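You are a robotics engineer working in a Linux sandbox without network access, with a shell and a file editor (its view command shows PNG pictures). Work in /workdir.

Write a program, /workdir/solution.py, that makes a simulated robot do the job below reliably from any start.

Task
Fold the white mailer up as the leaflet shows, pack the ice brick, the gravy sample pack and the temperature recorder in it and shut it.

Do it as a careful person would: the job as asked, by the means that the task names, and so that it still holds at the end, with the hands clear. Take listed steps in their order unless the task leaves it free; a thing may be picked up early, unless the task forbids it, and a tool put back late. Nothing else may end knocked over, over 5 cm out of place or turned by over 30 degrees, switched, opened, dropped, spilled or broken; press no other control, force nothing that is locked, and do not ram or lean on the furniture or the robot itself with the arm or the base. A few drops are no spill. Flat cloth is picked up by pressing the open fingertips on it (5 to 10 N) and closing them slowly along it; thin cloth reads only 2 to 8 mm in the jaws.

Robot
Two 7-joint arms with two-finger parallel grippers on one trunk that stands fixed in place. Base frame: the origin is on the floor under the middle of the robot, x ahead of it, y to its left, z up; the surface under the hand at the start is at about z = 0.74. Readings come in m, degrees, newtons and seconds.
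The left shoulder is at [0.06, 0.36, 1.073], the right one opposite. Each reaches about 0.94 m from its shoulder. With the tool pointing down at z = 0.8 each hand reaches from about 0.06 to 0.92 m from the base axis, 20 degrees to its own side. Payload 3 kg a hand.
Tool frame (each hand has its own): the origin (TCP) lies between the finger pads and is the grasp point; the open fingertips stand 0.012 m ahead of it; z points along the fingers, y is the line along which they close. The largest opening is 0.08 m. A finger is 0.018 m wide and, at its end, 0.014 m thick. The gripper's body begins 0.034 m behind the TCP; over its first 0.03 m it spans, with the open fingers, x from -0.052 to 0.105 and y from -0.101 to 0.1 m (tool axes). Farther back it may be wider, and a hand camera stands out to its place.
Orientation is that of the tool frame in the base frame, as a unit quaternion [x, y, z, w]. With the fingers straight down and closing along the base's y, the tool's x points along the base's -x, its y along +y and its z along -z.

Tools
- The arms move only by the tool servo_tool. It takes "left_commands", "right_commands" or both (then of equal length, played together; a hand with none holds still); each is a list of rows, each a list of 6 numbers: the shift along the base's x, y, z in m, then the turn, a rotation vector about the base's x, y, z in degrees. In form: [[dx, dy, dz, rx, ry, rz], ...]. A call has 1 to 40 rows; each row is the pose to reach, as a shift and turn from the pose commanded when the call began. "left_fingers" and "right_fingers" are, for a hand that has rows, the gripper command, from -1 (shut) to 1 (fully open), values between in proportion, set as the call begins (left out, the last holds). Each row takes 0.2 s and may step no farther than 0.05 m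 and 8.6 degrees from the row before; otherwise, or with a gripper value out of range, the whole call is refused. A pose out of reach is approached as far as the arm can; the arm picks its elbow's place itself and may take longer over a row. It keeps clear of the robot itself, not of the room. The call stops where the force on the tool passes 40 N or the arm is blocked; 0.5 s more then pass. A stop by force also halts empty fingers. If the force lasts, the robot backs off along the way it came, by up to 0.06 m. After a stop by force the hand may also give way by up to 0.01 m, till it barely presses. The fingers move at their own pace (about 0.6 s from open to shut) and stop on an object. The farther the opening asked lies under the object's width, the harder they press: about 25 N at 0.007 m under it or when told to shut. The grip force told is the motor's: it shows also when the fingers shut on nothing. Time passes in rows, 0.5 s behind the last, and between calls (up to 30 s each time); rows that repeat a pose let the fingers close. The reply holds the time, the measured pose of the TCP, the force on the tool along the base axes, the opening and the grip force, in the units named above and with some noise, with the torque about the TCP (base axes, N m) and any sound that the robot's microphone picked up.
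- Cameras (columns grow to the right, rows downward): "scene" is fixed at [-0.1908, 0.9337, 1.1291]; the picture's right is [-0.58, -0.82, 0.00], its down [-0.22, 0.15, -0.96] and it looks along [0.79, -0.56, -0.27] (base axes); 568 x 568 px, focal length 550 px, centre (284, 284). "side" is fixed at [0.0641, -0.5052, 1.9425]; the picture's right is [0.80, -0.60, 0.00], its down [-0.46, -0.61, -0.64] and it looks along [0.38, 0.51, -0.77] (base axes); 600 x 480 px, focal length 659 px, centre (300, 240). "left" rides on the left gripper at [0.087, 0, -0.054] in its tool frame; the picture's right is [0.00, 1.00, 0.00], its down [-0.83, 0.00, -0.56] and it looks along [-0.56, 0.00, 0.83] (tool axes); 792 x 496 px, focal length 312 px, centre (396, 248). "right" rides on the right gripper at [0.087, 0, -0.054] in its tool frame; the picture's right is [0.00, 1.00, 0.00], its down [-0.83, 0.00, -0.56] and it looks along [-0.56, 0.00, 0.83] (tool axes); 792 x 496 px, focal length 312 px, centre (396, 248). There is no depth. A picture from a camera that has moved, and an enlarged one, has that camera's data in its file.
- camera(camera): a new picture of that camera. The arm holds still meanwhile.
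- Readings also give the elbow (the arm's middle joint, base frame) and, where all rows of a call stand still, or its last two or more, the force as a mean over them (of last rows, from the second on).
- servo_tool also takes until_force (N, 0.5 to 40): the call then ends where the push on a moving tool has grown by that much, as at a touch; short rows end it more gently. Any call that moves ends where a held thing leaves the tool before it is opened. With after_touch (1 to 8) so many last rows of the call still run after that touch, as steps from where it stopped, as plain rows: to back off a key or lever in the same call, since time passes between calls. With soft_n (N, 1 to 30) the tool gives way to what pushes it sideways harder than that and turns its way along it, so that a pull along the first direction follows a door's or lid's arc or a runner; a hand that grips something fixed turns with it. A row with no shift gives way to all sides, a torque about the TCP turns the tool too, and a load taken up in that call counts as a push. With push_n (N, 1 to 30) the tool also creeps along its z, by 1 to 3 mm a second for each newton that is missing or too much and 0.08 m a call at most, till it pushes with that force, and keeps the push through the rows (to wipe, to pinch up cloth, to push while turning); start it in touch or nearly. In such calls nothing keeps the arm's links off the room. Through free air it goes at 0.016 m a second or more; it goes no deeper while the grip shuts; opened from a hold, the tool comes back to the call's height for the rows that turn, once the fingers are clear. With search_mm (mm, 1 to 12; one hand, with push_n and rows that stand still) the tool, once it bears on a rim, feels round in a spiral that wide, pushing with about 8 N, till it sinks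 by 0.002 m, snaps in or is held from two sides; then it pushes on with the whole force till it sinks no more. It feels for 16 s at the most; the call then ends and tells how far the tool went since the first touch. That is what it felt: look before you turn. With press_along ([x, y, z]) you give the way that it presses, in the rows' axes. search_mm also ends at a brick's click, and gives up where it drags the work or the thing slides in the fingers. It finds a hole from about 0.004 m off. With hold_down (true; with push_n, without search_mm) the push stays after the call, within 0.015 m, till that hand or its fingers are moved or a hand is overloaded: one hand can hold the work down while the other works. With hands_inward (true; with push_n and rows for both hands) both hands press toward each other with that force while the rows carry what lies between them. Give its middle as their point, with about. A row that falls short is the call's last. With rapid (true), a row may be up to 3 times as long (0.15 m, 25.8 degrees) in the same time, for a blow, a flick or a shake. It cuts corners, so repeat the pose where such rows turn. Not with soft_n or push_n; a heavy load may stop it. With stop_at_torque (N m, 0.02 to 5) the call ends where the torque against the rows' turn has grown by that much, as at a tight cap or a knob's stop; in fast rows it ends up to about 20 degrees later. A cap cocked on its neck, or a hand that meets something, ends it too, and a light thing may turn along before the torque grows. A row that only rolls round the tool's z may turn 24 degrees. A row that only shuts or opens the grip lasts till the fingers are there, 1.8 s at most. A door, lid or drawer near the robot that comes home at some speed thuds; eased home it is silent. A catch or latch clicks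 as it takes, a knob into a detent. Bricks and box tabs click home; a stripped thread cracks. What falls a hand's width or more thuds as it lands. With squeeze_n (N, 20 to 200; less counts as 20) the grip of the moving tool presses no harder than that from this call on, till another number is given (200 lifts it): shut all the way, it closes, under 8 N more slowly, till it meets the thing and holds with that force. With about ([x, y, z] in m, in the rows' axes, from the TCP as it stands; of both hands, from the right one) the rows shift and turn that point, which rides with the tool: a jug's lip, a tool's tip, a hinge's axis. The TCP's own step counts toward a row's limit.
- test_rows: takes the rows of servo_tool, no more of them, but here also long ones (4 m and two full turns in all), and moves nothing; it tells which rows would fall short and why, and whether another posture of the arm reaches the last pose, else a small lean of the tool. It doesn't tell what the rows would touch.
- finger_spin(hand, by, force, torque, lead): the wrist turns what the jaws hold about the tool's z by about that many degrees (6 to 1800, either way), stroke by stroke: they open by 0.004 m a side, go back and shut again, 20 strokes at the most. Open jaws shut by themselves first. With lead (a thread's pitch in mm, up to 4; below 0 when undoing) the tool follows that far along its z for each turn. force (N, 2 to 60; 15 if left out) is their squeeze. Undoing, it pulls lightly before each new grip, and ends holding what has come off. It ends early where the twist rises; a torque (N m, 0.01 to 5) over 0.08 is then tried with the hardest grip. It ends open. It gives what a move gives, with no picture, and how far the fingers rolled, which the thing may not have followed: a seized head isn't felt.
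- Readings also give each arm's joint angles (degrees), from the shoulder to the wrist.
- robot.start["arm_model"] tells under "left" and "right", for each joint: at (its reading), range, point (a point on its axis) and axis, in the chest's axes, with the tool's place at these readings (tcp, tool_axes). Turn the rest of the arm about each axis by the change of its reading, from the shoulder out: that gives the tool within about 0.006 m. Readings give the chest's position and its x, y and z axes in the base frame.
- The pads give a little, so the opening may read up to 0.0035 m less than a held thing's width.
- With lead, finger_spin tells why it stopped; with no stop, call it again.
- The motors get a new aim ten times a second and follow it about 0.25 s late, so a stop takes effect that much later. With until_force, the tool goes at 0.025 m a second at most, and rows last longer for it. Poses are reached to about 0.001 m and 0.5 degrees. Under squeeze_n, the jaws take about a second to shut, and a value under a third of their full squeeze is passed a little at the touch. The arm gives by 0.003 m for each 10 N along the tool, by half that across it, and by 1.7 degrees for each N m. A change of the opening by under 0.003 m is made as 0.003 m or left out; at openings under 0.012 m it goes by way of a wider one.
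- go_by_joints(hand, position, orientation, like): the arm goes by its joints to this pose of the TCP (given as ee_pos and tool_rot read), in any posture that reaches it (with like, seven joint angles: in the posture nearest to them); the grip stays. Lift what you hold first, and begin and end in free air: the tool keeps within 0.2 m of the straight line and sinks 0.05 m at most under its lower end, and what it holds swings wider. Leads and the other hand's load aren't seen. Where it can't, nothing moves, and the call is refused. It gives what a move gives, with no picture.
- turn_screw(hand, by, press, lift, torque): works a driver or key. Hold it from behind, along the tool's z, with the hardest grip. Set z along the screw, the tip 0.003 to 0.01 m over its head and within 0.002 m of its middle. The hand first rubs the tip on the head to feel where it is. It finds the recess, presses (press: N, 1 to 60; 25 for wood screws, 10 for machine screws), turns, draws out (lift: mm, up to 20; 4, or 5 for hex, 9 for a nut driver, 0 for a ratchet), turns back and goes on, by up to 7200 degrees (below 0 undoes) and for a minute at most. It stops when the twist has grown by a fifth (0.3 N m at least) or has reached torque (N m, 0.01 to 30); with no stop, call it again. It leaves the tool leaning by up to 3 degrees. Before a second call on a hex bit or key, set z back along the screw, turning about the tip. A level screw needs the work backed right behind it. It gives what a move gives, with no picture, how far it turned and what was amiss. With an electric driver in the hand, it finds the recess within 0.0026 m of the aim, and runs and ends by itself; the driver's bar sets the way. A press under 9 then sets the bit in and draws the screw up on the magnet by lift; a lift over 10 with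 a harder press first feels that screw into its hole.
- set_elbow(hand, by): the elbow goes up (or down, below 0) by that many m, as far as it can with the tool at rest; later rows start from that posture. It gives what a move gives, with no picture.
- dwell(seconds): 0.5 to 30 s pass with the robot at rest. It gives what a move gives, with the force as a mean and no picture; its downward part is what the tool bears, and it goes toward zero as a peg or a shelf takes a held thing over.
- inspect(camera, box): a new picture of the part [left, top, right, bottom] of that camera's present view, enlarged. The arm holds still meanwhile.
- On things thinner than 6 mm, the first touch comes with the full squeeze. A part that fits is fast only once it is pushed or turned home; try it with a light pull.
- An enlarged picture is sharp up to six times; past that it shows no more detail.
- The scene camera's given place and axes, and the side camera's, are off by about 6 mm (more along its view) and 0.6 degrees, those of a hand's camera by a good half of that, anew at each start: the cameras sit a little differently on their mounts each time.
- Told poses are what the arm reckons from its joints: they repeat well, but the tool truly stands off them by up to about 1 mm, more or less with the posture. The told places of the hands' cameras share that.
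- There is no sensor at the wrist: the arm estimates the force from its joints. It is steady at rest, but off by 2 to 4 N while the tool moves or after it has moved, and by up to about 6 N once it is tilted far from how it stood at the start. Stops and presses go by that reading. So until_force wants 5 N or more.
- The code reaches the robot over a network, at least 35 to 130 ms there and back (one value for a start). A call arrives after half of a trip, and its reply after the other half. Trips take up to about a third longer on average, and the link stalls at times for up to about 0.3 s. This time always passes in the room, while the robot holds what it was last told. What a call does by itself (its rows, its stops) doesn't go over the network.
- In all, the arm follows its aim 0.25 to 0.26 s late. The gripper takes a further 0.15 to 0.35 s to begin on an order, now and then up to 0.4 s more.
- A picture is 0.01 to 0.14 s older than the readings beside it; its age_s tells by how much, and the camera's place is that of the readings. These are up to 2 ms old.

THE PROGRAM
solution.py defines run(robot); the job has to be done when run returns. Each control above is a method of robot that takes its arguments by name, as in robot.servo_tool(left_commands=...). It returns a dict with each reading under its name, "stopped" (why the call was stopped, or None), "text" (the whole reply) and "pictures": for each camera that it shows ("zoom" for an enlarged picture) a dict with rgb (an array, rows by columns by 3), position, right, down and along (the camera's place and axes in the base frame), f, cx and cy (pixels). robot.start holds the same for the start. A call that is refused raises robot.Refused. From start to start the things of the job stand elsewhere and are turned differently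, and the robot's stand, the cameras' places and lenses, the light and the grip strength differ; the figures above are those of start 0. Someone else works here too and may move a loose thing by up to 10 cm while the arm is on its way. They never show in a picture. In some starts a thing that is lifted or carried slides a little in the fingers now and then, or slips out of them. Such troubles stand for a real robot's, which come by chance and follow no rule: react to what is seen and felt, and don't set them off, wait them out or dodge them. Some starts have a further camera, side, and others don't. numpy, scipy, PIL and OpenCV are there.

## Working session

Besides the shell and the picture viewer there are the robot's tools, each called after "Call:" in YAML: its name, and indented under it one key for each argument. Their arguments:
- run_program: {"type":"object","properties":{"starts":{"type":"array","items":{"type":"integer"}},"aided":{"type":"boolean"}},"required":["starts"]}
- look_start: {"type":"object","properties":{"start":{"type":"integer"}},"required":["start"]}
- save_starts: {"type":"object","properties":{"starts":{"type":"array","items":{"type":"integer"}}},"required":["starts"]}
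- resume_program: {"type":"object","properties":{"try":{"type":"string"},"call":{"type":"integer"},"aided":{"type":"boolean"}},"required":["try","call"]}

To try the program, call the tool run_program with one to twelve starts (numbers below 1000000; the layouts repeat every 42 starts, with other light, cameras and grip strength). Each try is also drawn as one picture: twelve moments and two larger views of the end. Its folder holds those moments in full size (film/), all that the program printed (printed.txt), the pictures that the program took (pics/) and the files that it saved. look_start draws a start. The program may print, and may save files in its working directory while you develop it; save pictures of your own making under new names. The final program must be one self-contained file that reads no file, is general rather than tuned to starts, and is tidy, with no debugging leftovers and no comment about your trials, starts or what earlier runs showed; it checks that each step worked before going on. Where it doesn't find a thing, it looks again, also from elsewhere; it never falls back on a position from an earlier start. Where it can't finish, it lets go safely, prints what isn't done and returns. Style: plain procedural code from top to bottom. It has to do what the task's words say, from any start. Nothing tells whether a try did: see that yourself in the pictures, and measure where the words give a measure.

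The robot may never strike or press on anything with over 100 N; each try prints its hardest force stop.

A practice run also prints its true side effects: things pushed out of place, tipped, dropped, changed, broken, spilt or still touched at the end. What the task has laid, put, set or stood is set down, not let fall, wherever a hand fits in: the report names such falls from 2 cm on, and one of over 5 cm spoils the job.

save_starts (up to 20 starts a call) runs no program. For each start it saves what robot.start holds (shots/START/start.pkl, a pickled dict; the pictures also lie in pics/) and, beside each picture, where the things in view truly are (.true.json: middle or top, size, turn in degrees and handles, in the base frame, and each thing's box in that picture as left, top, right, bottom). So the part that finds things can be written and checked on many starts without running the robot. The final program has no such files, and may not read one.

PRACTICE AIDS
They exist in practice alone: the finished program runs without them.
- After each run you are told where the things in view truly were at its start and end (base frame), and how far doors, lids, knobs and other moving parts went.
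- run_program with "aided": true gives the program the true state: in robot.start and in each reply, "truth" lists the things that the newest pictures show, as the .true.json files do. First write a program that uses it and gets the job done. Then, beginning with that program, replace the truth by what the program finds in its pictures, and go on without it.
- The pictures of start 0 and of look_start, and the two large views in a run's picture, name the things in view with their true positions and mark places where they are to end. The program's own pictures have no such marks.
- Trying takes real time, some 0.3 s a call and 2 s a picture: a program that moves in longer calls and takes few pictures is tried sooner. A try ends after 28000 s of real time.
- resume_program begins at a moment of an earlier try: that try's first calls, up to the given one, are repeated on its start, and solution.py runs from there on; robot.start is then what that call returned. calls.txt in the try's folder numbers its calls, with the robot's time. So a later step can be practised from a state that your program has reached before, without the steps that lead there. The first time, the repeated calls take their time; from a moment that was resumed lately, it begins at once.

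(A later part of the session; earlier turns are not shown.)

```bash
cd /workdir && sed -n 420,900p dev/sol.py
```

```text
            balls += [(0, 0, z, 65) for z in (-140, -190, -240)]
        centres = q[:3] + rotation(q).apply(np.array(balls, float)[:, :3])
        radii = [ball[3] for ball in balls]
        if hand != view.hand:
            centres = np.r_[centres, np.linspace(centres[-1], 1000 * np.array(S.reply[f'{hand}_elbow']), 8)]
            radii += [80] * 8
        for centre, radius in zip(centres, radii):
            depth = (centre - eye) @ axes[2]
            if depth > radius:
                size = view.focal * radius * np.sqrt(np.linalg.norm(centre - eye) / depth) / depth
                cv2.circle(mask, tuple(int(v) for v in project(view, centre)), int(size), 1, -1)
    return mask > 0


def take_picture(hand):
    """A picture of a hand's camera, with `white`: how much bluer than the brown table each pixel is."""
    picture = S.robot.camera(camera=hand)['pictures'][hand]
    view = SimpleNamespace(hand=hand, rgb=picture['rgb'].astype(np.float32), position=1000 * np.array(picture['position']),
                           axes=np.array([picture['right'], picture['down'], picture['along']], float),
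                           focal=picture['f'], centre=V(picture['cx'], picture['cy']) - 0.5)
    view.hidden = robot_mask(view)
    if hand not in S.brown:
        pixels = project(view, table_grid(range(410, 880, 8), range(-270, 600, 8))).reshape(-1, 2)
        colours = np.stack([sample(np.where(view.hidden, np.nan, view.rgb[..., c]), pixels) for c in range(3)], 1)
        colours = colours[~np.isnan(colours[:, 0])]
        blueness = colours[:, 2] / (colours[:, 0] + 1)
        S.brown[hand] = np.median(colours[np.abs(blueness - np.percentile(blueness, 20)) < 0.05], 0)
    red, _, blue = S.brown[hand]
    view.white = cv2.GaussianBlur(view.rgb[..., 2] - view.rgb[..., 0] * blue / red, (0, 0), 0.7) / red
    view.white[view.hidden] = np.nan
    return view


# ---------------------------------------------------------------- finding the mailer

def edge_pixels(view, place, folds):
    """Where the rim of the faces that are turned to the camera lies in a picture, and the way out of each face."""
    eye = camera_frame(view)[0]
    points, axes = rim_points(place, folds)
    facing = np.sign(((eye - points) * axes[:, :, 2]).sum(1))[:, None]
    points = points + HALF_CARD * facing * axes[:, :, 2]
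    pixels = project(view, points)
    along = project(view, points + np.einsum('nij,nj->ni', axes[:, :, :2], RIM.along)) - pixels
    normals = along[:, ::-1] * [-1, 1] * facing / (np.linalg.norm(along, axis=1, keepdims=True) + 1e-9)
    return points, np.einsum('nij,nj->ni', axes[:, :, :2], RIM.outward), pixels, normals


def first_hits(view, pixels, place, folds):
    """The panel that each pixel shows (-1 for none) and how deep it lies."""
    axes, origins = panel_frames(place, folds)
    eye = np.einsum('pij,pi->pj', axes, camera_frame(view)[0] - origins)[:, None]
    directions = rays(view, pixels) @ axes
    depths = (HALF_CARD * np.sign(eye[..., 2]) - eye[..., 2]) / (directions[..., 2] + 1e-12)
    hit = panel_at(eye[..., :2] + depths[..., None] * directions[..., :2]) == np.arange(len(axes))[:, None]
    depths = np.where(hit & (depths > 0), depths, np.inf)
    return np.where(np.isfinite(depths.min(0)), depths.argmin(0), -1), depths.min(0)


def visible_edges(view, place, folds):
    """The rim points at which white card should border on the table or on its own dark cut edge."""
    points, outward, pixels, normals = edge_pixels(view, place, folds)
    inside, depth_inside = first_hits(view, pixels - 1.5 * normals, place, folds)
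    beyond, depth_beyond = first_hits(view, pixels + 3 * normals, place, folds)
    sight = camera_frame(view)[0] - points
    cut_width = 2 * HALF_CARD * view.focal * (sight * outward).sum(1) / (sight ** 2).sum(1)
    dark_cut = RIM.cut & (cut_width > 1.2) & (depth_beyond > depth_inside + 6)
    chosen = np.flatnonzero((inside == RIM.panel) & ((beyond < 0) | dark_cut))
    return chosen, pixels[chosen], normals[chosen]


def edge_strengths(view, place, folds):
    """For each rim point that should show as an edge, how clearly it does, from 0 to 1."""
    _, pixels, normals = visible_edges(view, place, folds)
    inside, near, far = (sample(view.white, pixels + d * normals) for d in (-2, 1.2, 2.5))
    contrast = inside - np.minimum(near, far)
    return np.clip(contrast[~np.isnan(contrast)] / 0.12, 0, 1)


def search_place(view, place, folds, reach, swing, step):
    """The place, within that reach and swing of the given one, at which the mailer's outline fits best."""
    points, outward, *_ = edge_pixels(view, place, folds)
    chosen = np.flatnonzero(first_hits(view, project(view, points + (step + 2) * outward), place, folds)[0] < 0)
    chosen = chosen[::len(chosen) // 120 + 1]
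    pairs = np.array([points[chosen] + k * 0.8 * step * outward[chosen] for k in (-1, 1)]) - V(*place[:2], 0)
    shifts = table_grid(*[np.arange(-reach, reach + 1, step)] * 2).reshape(-1, 3) + V(*place[:2], -TABLE)
    white = np.clip(view.white, 0, 0.25)
    best = (-np.inf, place)
    for turn in np.arange(-swing, swing + 0.1, step / 3):
        spun = np.concatenate([turned(pairs[..., :2], turn), pairs[..., 2:]], -1)
        inside, beyond = sample(white, project(view, spun[:, None] + shifts[:, None]))
        scores = np.nansum(inside - beyond, 1)
        if scores.max() > best[0]:
            best = (scores.max(), V(*shifts[scores.argmax(), :2], place[2] + turn))
    return best[1]


def search_fold(view, place, folds, name):
    """The angle of one crease that fits a picture best; where it does not show, the expected one."""
    low, high = PANELS[name][3]
    angles = np.r_[folds[name], np.arange(low, high + 0.1, 1 if name in ('back', 'lid') else 2.5)]
    scores = [(edge_strengths(view, place, {**folds, name: a}) - 0.45).sum() - 0.03 * abs(a - folds[name]) for a in angles]
    return angles[np.argmax(scores)]


def match_edges(view, place, folds, reach):
    """Pairs rim points with the nearest fall from white to dark in a picture."""
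    chosen, pixels, normals = visible_edges(view, place, folds)
    steps = np.arange(-reach - 1, reach + 1.1, 0.5)
    profiles = sample(view.white, pixels[:, None] + steps[:, None] * normals[:, None])
    falls, steps = profiles[:, :-2] - profiles[:, 2:], steps[1:-1]
    peaks = 1 + np.argmax(np.nan_to_num(falls * np.exp(-0.5 * (steps / reach) ** 2))[:, 1:-1], 1)
    before, at, after = (falls[np.arange(len(peaks)), peaks + i] for i in (-1, 0, 1))
    good = (at > 0.025) & (at >= before) & (at > after) & ~np.isnan(profiles.sum(1))
    shifts = steps[peaks][good] + 0.25 * (before - after)[good] / (before - 2 * at + after)[good]
    return chosen[good], pixels[good] + shifts[:, None] * normals[good], normals[good]


def edge_errors(view, place, folds, matches):
    chosen, found, normals = matches
    return ((edge_pixels(view, place, folds)[2][chosen] - found) * normals).sum(1)


def refine(view, place, folds, names):
    """Fits the mailer's place and the angles of the named creases to the edges in a picture."""
    start = values = V(*place, *(folds[name] for name in names))

    def state(x):
        return x[:3], {**folds, **dict(zip(names, x[3:]))}

    for reach in (7, 4, 2.5):
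        matches = match_edges(view, *state(values), reach)
        values = least_squares(lambda x: np.r_[edge_errors(view, *state(x), matches), (x - start) / 6], values,
                               loss='cauchy', f_scale=reach / 4, max_nfev=8).x
    return state(values)


def agreement(view, place, folds):
    strengths = edge_strengths(view, place, folds)
    return strengths.sum() / max(len(strengths), 60)


def fit_mailer(view, reach=130, swing=35):
    """Finds the mailer in a picture, near where it was or else farther off. Returns whether it was found."""
    names = [name for name in PANELS if name in S.unsure]
    for wide in (False, True):
        place, folds = S.place, dict(S.folds)
        if wide:
            place = search_place(view, place, folds, reach, swing, 13)
            place = search_place(view, place, folds, 16, 5, 4)
        for _ in range(2):
            for name in names:
                folds[name] = search_fold(view, place, folds, name)
            place, folds = refine(view, place, folds, names)
        if agreement(view, place, folds) > 0.7:
            S.place, S.folds, S.unsure = place, folds, set()
            return True
    return False


def above(hand):
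    """A lookout over the mailer, on the hand's own side of it."""
    turn = np.clip(S.place[2], -65, 0) if hand == RIGHT else 0
    x, y = S.place[:2] + turned((10, 175 * SIGN[hand]), turn)
    return V(min(x, S.leaflet[0] - 140), y, TABLE + 300, turn - 90 * SIGN[hand], 0, 0)


def beside(hand):
    """A lookout beside the mailer for a hand that works level."""
    return pose(hand, 0, 262 * SIGN[hand], 190, -90 * SIGN[hand], 76, 90 * SIGN[hand])


def look(hand, lookout=None):
    """Measures the mailer's place and its unsure creases, if need be from further lookouts. Returns the picture."""
    high = above(hand) + V(0, 40 * SIGN[hand], 90, 0, 0, 0)
    for q in (above(hand) if lookout is None else lookout, high, high + V(-130, -60 * SIGN[hand], 0, 60 * SIGN[hand], 0, 0)):
        visit(hand, q, 80)
        view = take_picture(hand)
        if fit_mailer(view):
            if S.job[OTHER[hand]] == 'front':
                update_grip(OTHER[hand])
            return view
    raise Setback('the mailer is not to be made out')


def calibrate(views):
    """Finds how the hand cameras sit on their mounts, from several pictures of the flat blank."""
    def errors(x, matches):
        S.place, S.mount = x[:3], {LEFT: x[3:9], RIGHT: x[9:]}
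        edges = [edge_errors(view, S.place, S.folds, m) for view, m in zip(views, matches)]
        return np.concatenate(edges + [x[3:] / np.tile([3, 3, 3, 0.35, 0.35, 0.35], 2)])

    values = V(*S.place, *S.mount[LEFT], *S.mount[RIGHT])
    for reach in (10, 5, 2.5, 2.5):
        matches = [match_edges(view, S.place, S.folds, reach) for view in views]
        values = least_squares(errors, values, args=(matches,), loss='cauchy', f_scale=reach / 4, max_nfev=12).x
        errors(values, matches)
    return min(agreement(view, S.place, S.folds) for view in views) > 0.8


# ---------------------------------------------------------------- finding the items and the table

def item_colours(view, name):
    """The pixels of an item's telling colour, and all pixels that may belong to it."""
    red, green, blue = np.moveaxis(np.log((cv2.GaussianBlur(view.rgb, (0, 0), 0.8) + 8) / (S.brown[view.hand] + 8)), -1, 0)
    if name == ICE:
        telling = whole = (blue - red > 1.1) & (blue - green > 0.5)
    elif name == GRAVY:
        telling = (green - red > 0.65) & (blue - green < 0.4)
        whole = (blue - red > 0.25) & ~((blue - red > 0.8) & (blue - green > 0.5))
    else:
        telling = whole = (red - blue > 0.4) & (red - green > 0.12)
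    return telling & ~view.hidden, whole & ~view.hidden


def fit_outline(view, pixels, size):
    """Fits a block that lies on the table to a patch. Returns its [x, y, yaw] and the misfit in mm."""
    hull = cv2.convexHull(pixels.astype(np.float32))[:, 0]
    middle, sides, angle = cv2.minAreaRect(on_level(view, hull, size[2] / 2).astype(np.float32))
    directions = np.array([unit(a) for a in range(0, 360, 10)]).T
    corners = np.array([(x, y, z) for x in (-0.5, 0.5) for y in (-0.5, 0.5) for z in (0, 1)]) * (size - [2, 2, 0])

    def errors(x):
        block = np.c_[x[:2] + turned(corners[:, :2], x[2]), TABLE + corners[:, 2]]
        return (project(view, block) @ directions).max(0) - (hull @ directions).max(0)

    fit = least_squares(errors, V(*middle, angle + 90 * (sides[0] < sides[1])))
    distance = np.linalg.norm(V(*fit.x[:2], TABLE) - view.position)
    return fit.x, np.sqrt(np.mean(fit.fun ** 2)) * distance / view.focal


def fit_item(view, name):
    """Where an item lies on the table in a picture, or None."""
    telling, whole = item_colours(view, name)
    rows, columns = np.nonzero(whole)
    pixels = np.c_[columns, rows].astype(float)
    if name == GRAVY:
        for shift in ((0, 0), (3, 3), (-3, 3), (3, -3), (-3, -3)):
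            pixels = pixels[first_hits(view, pixels + shift, S.place, S.folds)[0] < 0]
        whole = np.zeros_like(whole)
        whole[pixels[:, 1].astype(int), pixels[:, 0].astype(int)] = True
    whole = cv2.morphologyEx(cv2.morphologyEx(whole.astype(np.uint8), cv2.MORPH_CLOSE, np.ones((3, 3))),
                             cv2.MORPH_OPEN, np.ones((3, 3)))
    labels = cv2.connectedComponents(whole)[1]
    counts = np.bincount(labels[telling], minlength=2)
    best, least = None, 4.5
    for label in 1 + np.argsort(-counts[1:])[:8]:
        if counts[label] >= 8:
            item, misfit = fit_outline(view, np.argwhere(labels == label)[:, ::-1], SIZE[name])
            if misfit < least and 200 < item[0] < 1000 and abs(item[1]) < 550:
                best, least = item, misfit
    return best


def find_item(name, first=None):
    """Looks for an item from a first pose, then from higher up, then over the whole table."""
    lookouts = [] if first is None else [first, raised(first, 300)]
    for q in lookouts + list(OVERVIEWS):
        go(RIGHT, [raised(S.pose[RIGHT], q[2] - TABLE), raised(q, S.pose[RIGHT][2] - TABLE), q], 80, rest=1)
        item = fit_item(take_picture(RIGHT), name)
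        if item is not None:
            S.items[name] = item
            return q is first
    raise Failure(f'the {name} is not to be found')


def measure_table(view):
    """Finds the table's front and right edges and the near corner of the leaflet's stand."""
    xs, ys = np.arange(200, 900, 4), np.arange(-560, 560, 4)
    pixels = project(view, table_grid(xs, ys))
    white = sample(view.white, pixels)
    brown = np.abs(white) < 0.11
    S.table_corner = V(xs[np.argmax(brown[:, (ys > -270) & (ys < -60)].mean(1) > 0.6)],
                       ys[np.argmax(brown[(xs > 420) & (xs < 700)].mean(0) > 0.6)])
    card = first_hits(view, pixels.reshape(-1, 2), S.place, S.folds)[0].reshape(white.shape) >= 0
    foreign = (white > 0.15) & ~cv2.dilate(card.astype(np.uint8), np.ones((7, 7))).astype(bool) & (xs[:, None] > 560) & (ys > 150)
    rows, columns = np.nonzero(cv2.morphologyEx(foreign.astype(np.uint8), cv2.MORPH_OPEN, np.ones((4, 4))))
    S.leaflet = V(xs[rows.min()], ys[columns.min()]) - 8 if len(rows) else V(xs[-1], ys[-1])


def survey():
    """Finds the blank, the items, the table's edges and the leaflet, and calibrates the cameras on the blank."""
    for overview in OVERVIEWS:
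        move({LEFT: [HOME[LEFT]], RIGHT: [overview]}, {LEFT: 80, RIGHT: 80}, rest=1)
        views = [take_picture(RIGHT)]
        if fit_mailer(views[0], 210, 180):
            break
    else:
        raise Setback('the mailer is not to be found')
    S.place[2] = wrap(S.place[2])
    measure_table(views[0])
    for hand in (LEFT, RIGHT):
        near = V(max(S.place[0] - 110, 400), S.place[1] + 50 * SIGN[hand], TABLE + 300, 0, 0, 0)
        for q in (near, above(hand)):
            visit(hand, q)
            views.append(take_picture(hand))
        visit(LEFT, HOME[LEFT])
    if not calibrate(views):
        raise Setback('the pictures of the blank disagree')
    for name in SIZE:
        S.items[name] = fit_item(views[0], name)
        if S.items[name] is None:
            find_item(name)
    return True


# ---------------------------------------------------------------- handling the items

def item_corners(name, item):
    return item[:2] + turned([(x, y) for x in (-0.5, 0.5) for y in (-0.5, 0.5)] * SIZE[name][:2], item[2])


def grasp_pose(name):
    """The fingers astride an item's upper half; near the end of the arm's reach the wrist leans to the shoulder."""
    x, y, yaw = S.items[name]
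    inward = SHOULDER[RIGHT] - (x, y)
    lean = np.clip((np.linalg.norm(inward) - 770) / 4, 0, 25) * V(-inward[1], inward[0]) / np.linalg.norm(inward)
    q = V(x, y, TABLE + SIZE[name][2] - 9 + 0.35 * np.linalg.norm(lean), wrap(2 * yaw, 60) / 2, *lean)
    q[:3] -= rotation(q).apply([0, 0, TIP])
    return q


def check_held(name):
    if abs(opening(RIGHT) - SIZE[name][1]) > 5:
        S.job[RIGHT] = None
        raise Setback(f'the {name} is not in the fingers')


def pick(name):
    """Takes an item across its width and lifts it just over the others."""
    for _ in range(4):
        hover = grasp_pose(name) + V(0, 0, 75, 0, 0, 0)
        if find_item(name, hover) and np.linalg.norm(grasp_pose(name)[:2] - hover[:2]) < 20:
            break
    q = grasp_pose(name)
    go(RIGHT, q + V(0, 0, 22, 0, 0, 0), step=20)
    if not go(RIGHT, q, step=4, until_force=12):
        raise Setback(f'the fingers met something over the {name}')
    jaws(RIGHT, SIZE[name][1] - 8)
    S.job[RIGHT] = name
    check_held(name)
    go(RIGHT, q + V(0, 0, 28, 0, 0, 0), step=12)
    check_held(name)


def set_down(hand):
    """Lowers the held item till it stands, and lets go of it."""
    over_mailer = (np.abs(in_mailer(S.pose[hand])) < (130, 200)).all()
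    lowest = 39 if over_mailer else SIZE[S.job[hand]][2] - 9 + TIP
    q = V(*S.pose[hand][:2], TABLE + lowest, *S.pose[hand][3:])
    go(hand, q, step=4, until_force=7)
    jaws(hand, min(SIZE[S.job[hand]][1] + 12, 80))
    S.job[hand] = None
    go(hand, S.pose[hand] + V(0, 0, 70, 0, 0, 0), step=20)


def work_edge():
    """The y up to which the blank and the hands sweep the table."""
    places = route(S.place, off_leaflet(CREASE_PLACE)) + route(off_leaflet(CREASE_PLACE), push_place())
    return min(-205, min(rim_points(place, S.folds)[0][:, 1].min() for place in places) - 15)


def in_the_way(name, edge):
    return item_corners(name, S.items[name])[:, 1].max() > edge or grasp_pose(name)[4:].any()


def move_aside(name, edge):
    """Lays an item, lengthwise, on a free spot near the table's right edge."""
    y = max(S.table_corner[1] + 40, edge - 45)
    xs = np.arange(max(S.table_corner[0] + 75, 380), 790, 10)
    room = [min(np.linalg.norm(item[:2] - (x, y)) for other, item in S.items.items() if other != name) for x in xs]
    x = xs[np.argmax(np.minimum(room, 135) - 0.01 * xs)]
    pick(name)
    # The item rolls upright between the pads, but keeps the hand's lean about the line along which they close.
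    pitch = turned(S.pose[RIGHT][4:], -S.pose[RIGHT][3])[1]
    q = V(x, y, S.pose[RIGHT][2], 0, 0, pitch)
    go(RIGHT, q, step=30)
    S.items[name] = V(x, y, 0)
    check_held(name)
    set_down(RIGHT)


def clear_table():
    edge = work_edge()
    visit(LEFT, HOME[LEFT])
    for name in sorted(SIZE, key=lambda n: S.items[n][1]):
        if name not in S.aside and in_the_way(name, edge):
            move_aside(name, edge)
            S.aside.add(name)
    return True


def pack(name):
    """Brings an item over the right wall and lowers it along the lid, as deep as the hand goes in."""
    x, y, _ = BERTH[name]
    release_front(LEFT, RIGHT)
    visit(LEFT, HOME[LEFT])
    if grasp_pose(name)[4:].any():
        move_aside(name, -205)
    pick(name)
    go(RIGHT, pose(RIGHT, -20, -290, S.pose[RIGHT][2] - TABLE, 180), step=30)
    check_held(name)
    go(RIGHT, [pose(RIGHT, -20, -275, 112, 180), pose(RIGHT, -20, y, 112, 180)], step=30)
    check_held(name)
    go(RIGHT, [pose(RIGHT, x - 6, y, 112, 180), pose(RIGHT, x, y, 106, 180)], step=8)
    depth = max(39, BERTH[name][2] + SIZE[name][2] - 9 + TIP + 1)
    if go(RIGHT, pose(RIGHT, x, y, depth, 180), step=5, until_force=8) and name == ICE:
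        go(RIGHT, pose(RIGHT, x + 4, y, depth, 180), step=1.5, rest=1)      # leaves room for the tuck flap
    jaws(RIGHT, SIZE[name][1] + 9)
    S.job[RIGHT] = None
    go(RIGHT, [S.pose[RIGHT] + offset(-5, 0, 5), raised(S.pose[RIGHT] + offset(-15, 0), 130)], step=20)
    go(RIGHT, pose(RIGHT, -20, -275, 150, 180))


def is_packed(name):
    """Whether the item's colour shows inside the walls, and none of it over them."""
    view = look(RIGHT, pose(RIGHT, -15, -20, 290, -90))
    rows, columns = np.nonzero(item_colours(view, name)[0])
    points = np.abs(turned(on_level(view, np.c_[columns, rows], BERTH[name][2] + SIZE[name][2]) - S.place[:2], -S.place[2]))
    inside, near = (points < (62, 92)).all(1).sum(), (points < (90, 110)).all(1).sum()
    return inside > 150 and inside > 0.9 * near


# ---------------------------------------------------------------- holding and moving the mailer

def front_grip(hand, fold=88.0, flip=0.0, lift=0.7, push=0.0):
    """The pose of the hand that pinches the front wall, with that wall folded and the floor flipped up about the back crease."""
    dx, y, height, twist = S.grip
    direction = 180 - flip - fold
    x, z = V(HALF_FLOOR, HALF_CARD) + (2 * HALF_FLOOR - push) * unit(180 - flip) + height * unit(direction)
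    return pose(hand, x + dx, y, z + lift, 90 * SIGN[hand] + twist, 90 - direction, 0)


def update_grip(hand):
    """Notes how the mailer, as last seen, sits in the hand."""
    miss = S.pose[hand] - front_grip(hand)
    S.grip = S.grip + V(*turned(miss[:2], -S.place[2]), 0, wrap(miss[3]))


def pinches_card(hand):
    return 1.2 < opening(hand) < 5


def pinch_front(hand):
    """Takes the front wall near the hand's own end of it, from the other hand if that has it, and stands it upright."""
    other, k = OTHER[hand], SIGN[hand]
    taking_over = S.job[other] == 'front'
    if not taking_over:
        look(hand)
        visit(other, HOME[other])
    y = next((y for y in (70, 30, -40) if np.linalg.norm(spot(-75, y * k, 0)[:2] - SHOULDER[hand]) > 300), -70)
    grip, S.grip = S.grip, V(0, y * k, 54, 0)
    fold = 88 if taking_over else np.clip(S.folds['front'] + 16, 60, 88)
    q = front_grip(hand, fold, lift=0)
    over = q + V(*rotation(q).apply([0, 0, -45]), 0, 0, 0)
    if taking_over:
        go(hand, raised(over, 200) + offset(-20, 90 * k))
    travel(hand, over, 40 if taking_over else 80, 130 if taking_over else 170)
    go(hand, q, step=12)
    jaws(hand, 0)
    if not pinches_card(hand):
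        S.grip = grip
        raise Setback('the fingers missed the front wall')
    S.job[hand] = 'front'
    if taking_over:
        release_front(other)
        visit(other, HOME[other])
    go(hand, front_grip(hand, lift=0), step=4)
    go(hand, front_grip(hand, lift=-2), step=0.7, rest=3)
    S.grip[2] = measured(hand)[2] - TABLE - HALF_CARD
    go(hand, front_grip(hand))
    S.folds['front'] = 88
    S.unsure = S.unsure - {'front'} | {'back'}


def release_front(*hands):
    for hand in hands:
        if S.job[hand] == 'front':
            S.job[hand] = None
            if S.job[OTHER[hand]] != 'front':
                expect(front=88 if S.locked else 62)
            jaws(hand, 40 if S.locked or S.job[OTHER[hand]] else 80)
```

```bash
cd /workdir && sed -n 900,1416p dev/sol.py
```

```text
            jaws(hand, 40 if S.locked or S.job[OTHER[hand]] else 80)
            go(hand, S.pose[hand] + offset(0, 0, 110), step=25)


def off_leaflet(place, more=()):
    """The place, shifted as far as the mailer and some more points of its frame need to clear the leaflet's stand."""
    points = np.r_[rim_points(place, S.folds)[0][:, :2], place[:2] + turned(np.reshape(more, (-1, 2)), place[2])]
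    return place - V(1, 1, 0) * max((points - S.leaflet).min(1).max() + 20, 0)


def push_place():
    return off_leaflet(PUSH_PLACE, [(0, 330), (100, 250), (-100, 250)])


def route(start, goal):
    count = int(max(abs(goal[2] - start[2]) / 6, np.linalg.norm(goal[:2] - start[:2]) / 25)) + 2
    return [off_leaflet(place) for place in np.linspace(start, goal, count)]


def carry(hand, goal):
    """Drags the mailer to a place by its front wall, which is lifted a little."""
    way = [front_grip(hand, lift=8)]
    for place in route(S.place, goal):
        S.place = place
        way.append(front_grip(hand, lift=8))
    expect(back=S.folds['back'])
    go(hand, way, step=25, turn=6)
    go(hand, front_grip(hand), step=4)


def hold_front(hand, goal):
    """Has a hand pinch the front wall at its own end, with the mailer at the goal."""
    other = OTHER[hand]
    for _ in range(6):
        if S.job[hand] != 'front':
            pinch_front(hand)
        if np.linalg.norm(S.place[:2] - goal[:2]) > 12 or abs(S.place[2] - goal[2]) > 3:
            visit(other, HOME[other])
            carry(hand, goal)
        if pinches_card(hand) and S.unsure:
            look(other)
        if not pinches_card(hand) or abs(S.grip[1] - 70 * SIGN[hand]) > 12 or abs(S.grip[0]) > 5:
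            release_front(hand)
        elif np.linalg.norm(S.place[:2] - goal[:2]) <= 12 and abs(S.place[2] - goal[2]) <= 3:
            return
    raise Setback('the mailer does not stay in the fingers')


def hold_side(hand):
    """Has a hand pinch its side wall near the front."""
    if S.job[hand] != 'side':
        def grip(z, out):
            return pose(hand, -44, (95 + out) * SIGN[hand], z, 180)

        release_side(OTHER[hand])
        look(hand)
        go(hand, grip(300, 120))
        go(hand, [grip(130, 120), grip(100, 18)], 60)
        go(hand, [grip(56, 18), grip(56, 0)], step=12)
        jaws(hand, 0)
        S.job[hand] = 'side'
        if not 7 < opening(hand) < 12:
            raise Setback('the fingers missed the side wall')


def release_side(hand):
    if S.job[hand] == 'side':
        S.job[hand], k = None, SIGN[hand]
        jaws(hand, 60)
        go(hand, [S.pose[hand] + offset(x, y * k, z) for x, y, z in ((0, 18, 0), (0, 18, 45), (-40, 60, 60), (-40, 170, 110))], step=25)
        visit(hand, above(hand))


# ---------------------------------------------------------------- front and back wall

def front_edge(hand, fold, depth, lean, over, y=0.0, radial=True):
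    """The fingertips' inner edge that deep under the front wall's edge, and pushed `over` past it toward the crease."""
    c, s = unit(fold)
    r, z = V(68.8 * c + HALF_CARD * s, HALF_CARD + 68.8 * s - HALF_CARD * c) - over * (V(c, s) if radial else V(1, 0))
    r, z = V(r, z) - depth * V(np.sin(np.radians(lean)), 1)
    # A slight lean to the side lets a single corner slide on the table.
    return pose(hand, -HALF_FLOOR - r, y, z + 0.7, 180, np.hypot(lean, 1.2), 180 + np.degrees(np.arctan2(1.2, lean)), (-9, 0, TIP))


def front_face(hand, fold, lean, y):
    c, s = unit(fold)
    return pose(hand, -HALF_FLOOR - 55.8 * c - HALF_CARD * s, y, HALF_CARD + 55.8 * s - HALF_CARD * c, 180, lean, 180, (-9, 0, TIP))


def raise_front():
    """Chooses the hand that lifts the front wall and its lean, and the X, camera side and lean of the one that holds."""
    look(RIGHT)
    backhand, forehand, left_lifts = (RIGHT, 25, 38, 180, 38), (RIGHT, 30, 28, 0, 21), (LEFT, 15, 28, 0, 21)
    plans = ([left_lifts, backhand] if S.place[2] < -38 else [backhand, forehand, left_lifts] if S.place[2] < 50
             else [forehand, backhand, left_lifts])

    def feasible(worker, most, x, camera, holder_lean):
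        return (can_reach(OTHER[worker], [pose(OTHER[worker], x, 0, 15, camera, holder_lean, 0)])
                and can_reach(worker, [front_edge(worker, 0, 0, 1.2, -7), front_face(worker, 110, most, 0)]))

    plans = [plan for plan in plans if plan not in S.out_of_reach] or plans
    plan = next((plan for plan in plans if feasible(*plan)), plans[0])
    try:
        lift_front(*plan)
    except OutOfReach:
        S.out_of_reach.add(plan)
        raise


def lift_front(worker, most, x, camera, holder_lean):
    """One hand holds the floor down. The other starts the front wall by friction, then gets under it and folds it over."""
    holder = OTHER[worker]
    visit(worker, HOME[worker])
    go(holder, pose(holder, x + 60, 0, 300, camera, holder_lean, 0))
    press(holder, x, 0, camera, holder_lean, 0, 29, preload=7)
    held = S.place
    start = S.folds['front']
    go(worker, raised(front_edge(worker, 0, 0, 1.2, -40), 300))
    go(worker, raised(front_edge(worker, 0, 0, 1.2, -40), 170), 80, rest=1)
    if not fit_mailer(take_picture(worker)) or np.linalg.norm(S.place[:2] - held[:2]) > 10:
        raise Setback('the mailer has moved')
    expect(front=62)
    if start < 8:
        start = 6
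        travel(worker, front_edge(worker, 0, -5, 1.2, -7), 40)
        go(worker, front_edge(worker, 0, 0.3, 1.2, -7), step=1.2)
        go(worker, front_edge(worker, 0, 0.3, 1.2, 5.5), step=1.5)
        go(worker, [front_edge(worker, a, 0.3 + 0.02 * a, 1.2, 5.5 + 0.02 * a)
                    for a in (1.2, 2.5, 4, 6.5, 9, 12, 15, 18, 21, 24, 27)], rest=5)
        go(worker, front_edge(worker, 26, 0.7, 1.2, -20), step=4)
    else:
        travel(worker, front_edge(worker, start, -5, 1.2, -20), 40)
    y = 48 * SIGN[worker] if camera == 180 else 0      # passes the holding hand's camera

    def lean(fold):
        return 1.2 + most * np.interp(fold, (start, 70, 110), (0, 0.7, 1))

    go(worker, [front_edge(worker, max(start, 15), 0, 1.2, -20, y)], step=15)
    go(worker, [front_edge(worker, start, 1.7, 1.2, -9, y), front_edge(worker, start, 5.7, 1.2, -6, y)], step=3)
    way = [front_edge(worker, start, 5.7, 1.2, over, y, False) for over in np.linspace(-5, 4, 6)]
    way += [front_edge(worker, a, np.interp(a, (40, 70), (5.7, 13)), lean(a), np.interp(a, (40, 70), (4, 0)), y, False)
            for a in np.linspace(start, 70, 17)]
    go(worker, way + [front_face(worker, a, lean(a), y) for a in range(75, 111, 5)], rest=2)
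    dwell(6)
    go(worker, [front_face(worker, a, lean(a), y) for a in range(110, 60, -10)])
    go(worker, S.pose[worker] + offset(-30, 0, 25), step=15)
    visit(worker, HOME[worker])
    unpress(holder)
    visit(holder, HOME[holder])


def front_is_up():
    look(RIGHT)
    return S.folds['front'] > 45


def crease_back():
    """With the lid held down, flips the floor up by its front wall; laid back, the floor raises the back wall."""
    def flipped(flip):
        return front_grip(LEFT, np.interp(flip, (0, 15, 30, 45, 60, 75, 90, 100), (102, 97, 85, 70, 55, 38, 23, 15)), flip, 0,
                          np.interp(flip, (0, 15, 45, 90), (0, 1.5, 2, 1.5)))

    hold_front(LEFT, off_leaflet(CREASE_PLACE))
    press(RIGHT, 225, 0, -50, 22, -50, 26, preload=2)
    expect(back=58, lid=0)
    flips = np.linspace(0, 100, 21)
    try:
        go(LEFT, [front_grip(LEFT, fold) for fold in (93, 98, 102)] + [flipped(a) for a in flips], step=10, turn=5, rest=2)
        dwell(6)
    finally:
        flip = min(flips, key=lambda a: np.linalg.norm((flipped(a) - S.pose[LEFT])[:3]))
        go(LEFT, [flipped(a) for a in np.arange(flip, min(flip, 65) - 1, -5)], step=15, rest=2)
        unpress(RIGHT)
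        go(RIGHT, [S.pose[RIGHT] + offset(80, -60, 40), HOME[RIGHT]])
        down = [a for a in (*range(60, 9, -5), 6, 3, 1.5, 0) if a <= flip]
        go(LEFT, [front_grip(LEFT, np.interp(a, (0, 65), (88, 50)), a) for a in down], step=15, rest=2)


def back_is_creased():
    look(RIGHT)
    return S.folds['back'] > 25


def fold_back():
    """With a side wall held down, pushes the back wall over till its ears give way, and holds it there."""
    def pushing(fold):
        q = pose(RIGHT, 0, 0, 0, 180, 90 - np.clip(fold - 63, 2, 84), 0)
        return touching(q, 'back', HALF_FLOOR + np.interp(fold, (65, 118), (165, 56)), 40, {'back': fold}, 50)

    hold_front(LEFT, push_place())
    go(LEFT, [front_grip(LEFT, fold) for fold in (95, 102, 108)], rest=2)
    dwell(5)
    go(LEFT, [front_grip(LEFT, fold) for fold in (95, 86, 80)])
    release_front(LEFT)
    press(LEFT, 0, 205, 90, 15, 90, 20, height=230)
    expect(back=S.folds['back'])
    look(RIGHT)
    start = min(S.folds['back'] - 6, 80)
    depth = 22.5 + 4 * S.back_pushes
    S.back_pushes += 1
    expect(**{'back': 91, 'lid': 0, 'left back ear': -24, 'right back ear': -24})
    go(RIGHT, raised(pushing(start) + offset(75, -170), 250), 50)
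    go(RIGHT, [pushing(start) + offset(75, -30, 30), pushing(start) + offset(30, 0), pushing(start)], step=25)
    go(RIGHT, [pushing(a) for a in np.linspace(start, 138, 19)], step=12, rest=1)
    go(RIGHT, pushing(138) + offset(-0.3 * depth, 0, -depth), step=1.5, rest=3)
    dwell(15)
    go(RIGHT, [pushing(a) for a in np.linspace(138, 75, 10)], step=12)
    go(RIGHT, [S.pose[RIGHT] + offset(70, 0), S.pose[RIGHT] + offset(70, -120, 130)], step=25)
    unpress(LEFT)
    visit(LEFT, HOME[LEFT])


def back_is_up():
    look(RIGHT)
    return S.folds['back'] > 83


# ---------------------------------------------------------------- ears and side walls

def swing_ear(hand, wall):
    """Turns one ear in with the shut fingertips."""
    k, end, name = SIGN[hand], 1 if wall == 'back' else -1, f'{hand} {wall} ear'
    q = level(hand, 90 * k - 12 * k * end, 74)

    def at(fold, off=0.0):
        a, b = (touching(q, name, end * x, 133 * k, {name: fold}, off=off) for x in (90, 110))
        return a + (b - a) * (TABLE + 47.5 - a[2]) / (b[2] - a[2])

    start, out = min(0, S.folds[name]), offset(0, 50 * k, 5)
    go(hand, [at(start, 14) + out, at(start, 14)], 0, step=25)
    go(hand, [at(a) for a in np.linspace(start, 95, 10)], step=10, rest=5)
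    go(hand, [at(a) for a in np.linspace(95, 50, 4)] + [at(50) + out], step=15)


def fold_ears(hand):
    """Turns both ears of a side in, then drives the open fingers between them to fold them far over."""
    k = SIGN[hand]
    hold_front(OTHER[hand], SIDE_PLACE[hand])
    go(hand, [level(hand, 90 * k, 74, 0, 260 * k, 160), level(hand, 90 * k, 74, 0, 220 * k, 60)])
    S.unsure |= {'back', f'{hand} back ear', f'{hand} front ear'}
    for wall in ('back', 'front'):
        if S.folds[f'{hand} {wall} ear'] < 40:
            swing_ear(hand, wall)
    expect(**{f'{hand} back ear': 82, f'{hand} front ear': 86})
    go(hand, level(hand, 90 * k, 74, 0, 160 * k, 42), 56, step=25, rest=2)
    go(hand, level(hand, 90 * k, 74, 0, 73.3 * k, 42), step=7, rest=1)
    dwell(15)
    go(hand, [level(hand, 90 * k, 74, 0, 170 * k, 42), level(hand, 90 * k, 74, 0, 230 * k, 120)], step=15)


def ears_are_in(hand):
    look(hand, beside(hand))
    return min(S.folds[f'{hand} back ear'], S.folds[f'{hand} front ear']) > 70


def raise_side(hand):
    """The holding hand tips the mailer so that one finger gets under the side; that finger folds it up and over."""
    other, k = OTHER[hand], SIGN[hand]

    def finger(y, z, lean=38.0):
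        return pose(hand, -5, y * k, z, 180, lean, 90 * k, (0, 40 * k, TIP))

    def under(fold):
        return finger(*(V(SIDE_CREASE, HALF_CARD) + 122 * unit(fold) + HALF_CARD * unit(fold - 90)))

    def bending(fold):
        return finger(SIDE_CREASE + 2 - 50 * unit(fold)[1], 72 + 50 * unit(fold)[0] + 0.08 * fold, 38 + 0.2 * fold)

    def tipped(part):
        return swung(front_grip(other, flip=6 * part), spot(0, -SIDE_CREASE * k, 0), (6 * part * k, 0, 0))

    hold_front(other, SIDE_PLACE[hand])
    expect(**{'back': S.folds['back'], f'{hand} outer': 45, f'{hand} top': 23, f'{hand} inner': 2})
    go(hand, [finger(275, 220), finger(262, 100)], 80)
    move({hand: [finger(262, 60), finger(262, 20)], other: [tipped(0.5), tipped(1)]}, step=20)
    go(hand, finger(262, 13), step=3)
    go(hand, finger(221, 13), step=8)
    move({hand: [under(a) for a in (14, 21, 28)], other: [tipped(part) for part in (0.67, 0.33, 0)]}, step=15)
    go(hand, [under(a) for a in np.linspace(28, 90, 12)], step=12, rest=2)
    go(hand, [bending(a) for a in np.linspace(0, 60, 6)], step=12, rest=2)
    dwell(4)
    go(hand, [bending(30), bending(0), finger(130, 128), finger(175, 135), finger(240, 135)], step=15)


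def side_is_up(hand):
    look(hand)
    return S.folds[f'{hand} outer'] > 30


def nudge_back(hand):
    """Pushes the back wall upright by the tuck flap, so that its ear sinks into the side wall's pocket."""
    def at(fold, y=72):
        return touching(level(hand, 90 * SIGN[hand], 74), 'tuck', 280, y * SIGN[hand], {'back': fold})

    start = S.folds['back'] - 10
    go(hand, at(start, 220), 0, step=30)
    go(hand, [at(start, 160), at(start)], step=25)
    go(hand, [at(a) for a in np.linspace(start, 91, 6)], step=15, rest=3)
    go(hand, [at(a) for a in np.linspace(91, 80, 5)] + [at(78, 160)], step=10)
    go(hand, at(78, 240))


def roll_side(hand):
    """Rolls the inner wall down between the jaws, squeezes the double wall and presses it till its tabs click."""
    k = SIGN[hand]

    def astride(lean, z, gap=46.0, y=100.3):
        return pose(hand, -5, y * k, z, 180, lean, 90 * k, (0, k * gap / 2, TIP))

    hold_front(OTHER[hand], SIDE_PLACE[hand])
    if S.folds['back'] < 86:
        nudge_back(hand)
    clicks = S.clicks
    expect(**{'back': 89, f'{hand} outer': 90, f'{hand} top': 89, f'{hand} inner': 91})
    go(hand, [astride(52, 250, y=270), astride(52, 150, y=260), astride(52, 90, y=250), astride(52, 46, y=225)], 46, step=25)
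    go(hand, [astride(52, z, y=y) for y, z in ((170, 46), (135, 50), (115, 54), (100.3, 56))], step=10, rest=1)
    go(hand, [astride(lean, z) for lean, z in ((40, 55), (28, 52), (15, 43), (0, 35))], step=5, turn=4, rest=1)
    for gap in (34, 24, 16):
        go(hand, astride(0, 34, gap), gap, step=2, rest=3)
    go(hand, astride(0, 32, 10), 0, rest=5)
    for _ in range(8):
        if opening(hand) > 9.8:
            dwell(5)
    q = S.pose[hand].copy()
    q[:2] += 1.5 * (measured(hand) - q)[:2]
    q[2] = TABLE + 44
    for gap in (9.5, 9.0, 10, 9.3, 9.7, 0, 12, 9.5):
        if S.clicks < clicks + 2:
            go(hand, q, gap, rest=4)
            go(hand, q + offset(0, 0, -11), step=1.5, rest=3)
    go(hand, q, 40, rest=4)
    if S.clicks > clicks:
        go(hand, q + offset(0, 0, -13), step=2, rest=5)
        S.locked.add(hand)
        S.folds.update({f'{hand} back ear': 90, f'{hand} front ear': 90})
    go(hand, q + offset(-10, 0, 90), step=15)


def side_is_locked(hand):
    look(hand)
    return hand in S.locked and S.folds[f'{hand} outer'] > 83


def stand_for_packing():
    hand = RIGHT if S.job[RIGHT] == 'front' else LEFT
    hold_front(hand, V(min(PACK_PLACE[0], S.leaflet[0] - 230), *PACK_PLACE[1:]))
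    release_front(hand)
    visit(LEFT, HOME[LEFT])
    look(RIGHT)
    return True


# ---------------------------------------------------------------- the lid

def fold_tuck():
    """With the left wall held, pinches the tuck flap from the side and turns it about its crease."""
    hold_side(LEFT)
    expect(back=S.folds['back'], lid=S.folds['lid'])
    look(RIGHT, beside(RIGHT))
    axes, origin = (a[INDEX['lid']] for a in panel_frames(S.place, S.folds))
    crease, upright = origin + axes @ V(242.7, -68, 0), S.folds['back'] + S.folds['lid'] - 90

    def at(fold, out=0.0):
        q = V(*(crease + V(0, 0, 47)), *level(RIGHT, -90, 90)[3:])
        return swung(q, crease, (0, -upright - fold, 0)) + offset(0, -out)

    start = S.folds['tuck']
    expect(tuck=57, lid=S.folds['lid'])
    go(RIGHT, [at(start, 150), at(start, 50)], 40, step=30)
    go(RIGHT, at(start), step=12)
    jaws(RIGHT, 0)
    if not pinches_card(RIGHT):
        raise Setback('the fingers missed the tuck flap')
    go(RIGHT, [at(a) for a in np.linspace(start, 98, 15)], rest=2)
    dwell(8)
    go(RIGHT, [at(a) for a in np.linspace(98, 62, 6)])
    jaws(RIGHT, 40)
    go(RIGHT, [at(62, 60), at(30, 130), at(0, 150)], step=20)


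def tuck_is_folded():
    look(RIGHT, beside(RIGHT))
    return S.folds['tuck'] > 45


def fold_wing(hand):
    """With the far wall held, sweeps a wing in with the open jaws and squeezes it against the lid."""
    k, name = SIGN[hand], f'{hand} wing'
    hold_side(OTHER[hand])
    expect(back=S.folds['back'], lid=S.folds['lid'])
    look(hand, beside(hand))
    back, lid = S.folds['back'], S.folds['back'] + S.folds['lid']
    lid_x = HALF_FLOOR + WALL * unit(back)[0] + 65 * unit(lid)[0] + HALF_CARD

    def astride(y, gap=44.0, dx=0.0, z=135.0):
        return level(hand, 90 * k, 82, lid_x + 2 - gap / 2 + dx, y * k, z)

    def sweeping(fold):
        r, (c, s) = 48 + 8 * fold / 90, unit(fold)
        return astride(87 + r * c + HALF_CARD * s, dx=56 - r * s)

    expect(**{name: 93, 'lid': S.folds['lid']})
    go(hand, [astride(215, dx=68, z=155), astride(135, dx=68)], 44, step=25)
    go(hand, [sweeping(a) for a in np.linspace(0, 90, 9)] + [astride(58)], step=8, rest=1)
    go(hand, astride(58, 19), 16, step=4, rest=4)
    dwell(15)
    go(hand, astride(58), 44, step=4, rest=4)
    go(hand, astride(190), step=15)


def wing_is_folded(hand):
    look(hand, beside(hand))
    return S.folds[f'{hand} wing'] > 85


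def shut_lid():
    """The left hand backs the mailer. The right one takes the lid's corner between its jaws, which bends the
    tuck flap in, swings the lid down till the flap is behind the front wall, and presses it home."""
    gap, tuck = 42.0, 113.0
    release_side(LEFT)
    release_side(RIGHT)
    expect(back=S.folds['back'], lid=S.folds['lid'])
    look(RIGHT)
    hinge = V(HALF_FLOOR, HALF_CARD) + WALL * unit(S.folds['back'])

    def backing(off):
        return touching(level(LEFT, 70, 74), 'back', HALF_FLOOR + 48, 66, {}, off=off)

    def on_lid(fold, reach, tilt):
        x, z = hinge + reach * unit(90 + fold) + HALF_CARD * unit(fold)
        return pose(RIGHT, x, 0, z, -90, tilt, 180, (0, -gap / 2, TIP))

    def corner(fold):
        """How far along the lid one finger lies while the other holds the flap at its angle, and the hand's tilt."""
        tilt = 0.55 * max(fold, 0)
        inset = np.linalg.solve(np.c_[unit(90 + fold), unit(90 + fold + tuck)], gap * unit(180 + tilt))[0]
        return LID + HALF_CARD * np.tan(np.radians(tuck / 2)) - inset, tilt

    visit(LEFT, beside(LEFT), 0)
    go(LEFT, [backing(25) + offset(0, 150, 40), backing(25) + offset(0, 90, 10), backing(15)], step=25)
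    go(LEFT, backing(-1), step=4)
    start = S.folds['back'] + S.folds['lid'] - 90
    reach, tilt = corner(start)
    q = on_lid(start, reach, tilt)
    approach = [q + offset(x, 0, z) for x, z in turned([(12, 75), (10, 50), (2, 20), (2, 0)], tilt)]
    expect(**{'lid': 90, 'tuck': 89, 'left wing': 91, 'right wing': 91})
    travel(RIGHT, approach[0], gap, 265)
    go(RIGHT, approach[1:], step=8, rest=1)
    go(RIGHT, [on_lid(a, *corner(a)) for a in np.r_[np.linspace(start, 50, 11), np.linspace(51, 63, 10)]], step=10, rest=1)
    reach, tilt = corner(63)
    go(RIGHT, [on_lid(63 + 6 * t, reach, tilt * (1 - t)) for t in np.linspace(0, 1, 6)], step=10, rest=1)
    go(RIGHT, [on_lid(a, reach, 0) for a in np.linspace(69, 90, 7)], step=8, rest=2)
    go(RIGHT, on_lid(94, reach, 0), step=2, rest=3)
    dwell(15)
    go(RIGHT, [S.pose[RIGHT] + offset(0, 0, z) for z in (10, 60)], step=8)
    go(LEFT, [S.pose[LEFT] + offset(20, 0), S.pose[LEFT] + offset(20, 120, 40)], step=20)
    visit(LEFT, HOME[LEFT])


def lid_is_shut():
    look(RIGHT)
    return S.folds['lid'] > 85 and min(S.folds[name] for name in ('tuck', 'left wing', 'right wing')) > 78


# ---------------------------------------------------------------- the job

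def achieve(act, check, *arguments):
    """Does a step till its check passes, three times at the most. A step without a check tells by itself."""
    for _ in range(3):
        for part in (act, check):
            try:
                if part and part(*arguments):
                    return
            except Setback as setback:
                print(f'Setback: {setback}')
                withdraw()
    raise Failure('three attempts failed')


def begin(robot):
    vars(S).update(
        robot=robot, reply=robot.start, pose=dict(HOME), job=dict.fromkeys(HANDS), clicks=0,
        mount={hand: np.zeros(6) for hand in HANDS}, brown={}, leaflet=None, table_corner=None, items={}, aside=set(),
        place=V(510, 200, 0), folds=dict.fromkeys(PANELS, 0.0), unsure=set(), grip=None, locked=set(),
        out_of_reach=set(), back_pushes=0)
    S.pose = {hand: measured(hand) for hand in HANDS}


def job_steps():
    steps = [('finding the things', survey, None),
             ('making room', clear_table, None),
             ('the front wall', raise_front, front_is_up),
             ('the back crease', crease_back, back_is_creased),
             ('the back wall', fold_back, back_is_up)]
    for hand in (RIGHT, LEFT):
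        steps += [(f'the {hand} ears', fold_ears, ears_are_in, hand),
                  (f'the {hand} outer wall', raise_side, side_is_up, hand),
                  (f'the {hand} inner wall', roll_side, side_is_locked, hand)]
    steps += [('standing the tray for packing', stand_for_packing, None)]
    steps += [(f'packing the {name}', pack, is_packed, name) for name in SIZE]
    return steps + [('the tuck flap', fold_tuck, tuck_is_folded),
                    ('the right wing', fold_wing, wing_is_folded, RIGHT),
                    ('the left wing', fold_wing, wing_is_folded, LEFT),
                    ('shutting the lid', shut_lid, lid_is_shut)]


def run(robot):
    begin(robot)
    steps = job_steps()
    try:
        while steps:
            achieve(*steps[0][1:])
            steps.pop(0)
        print('The mailer is folded, packed and shut.')
    except (Failure, robot.Refused) as reason:
        print(f'Stopped: {reason}. Not done: {", ".join(step[0] for step in steps)}.')
    withdraw()
```

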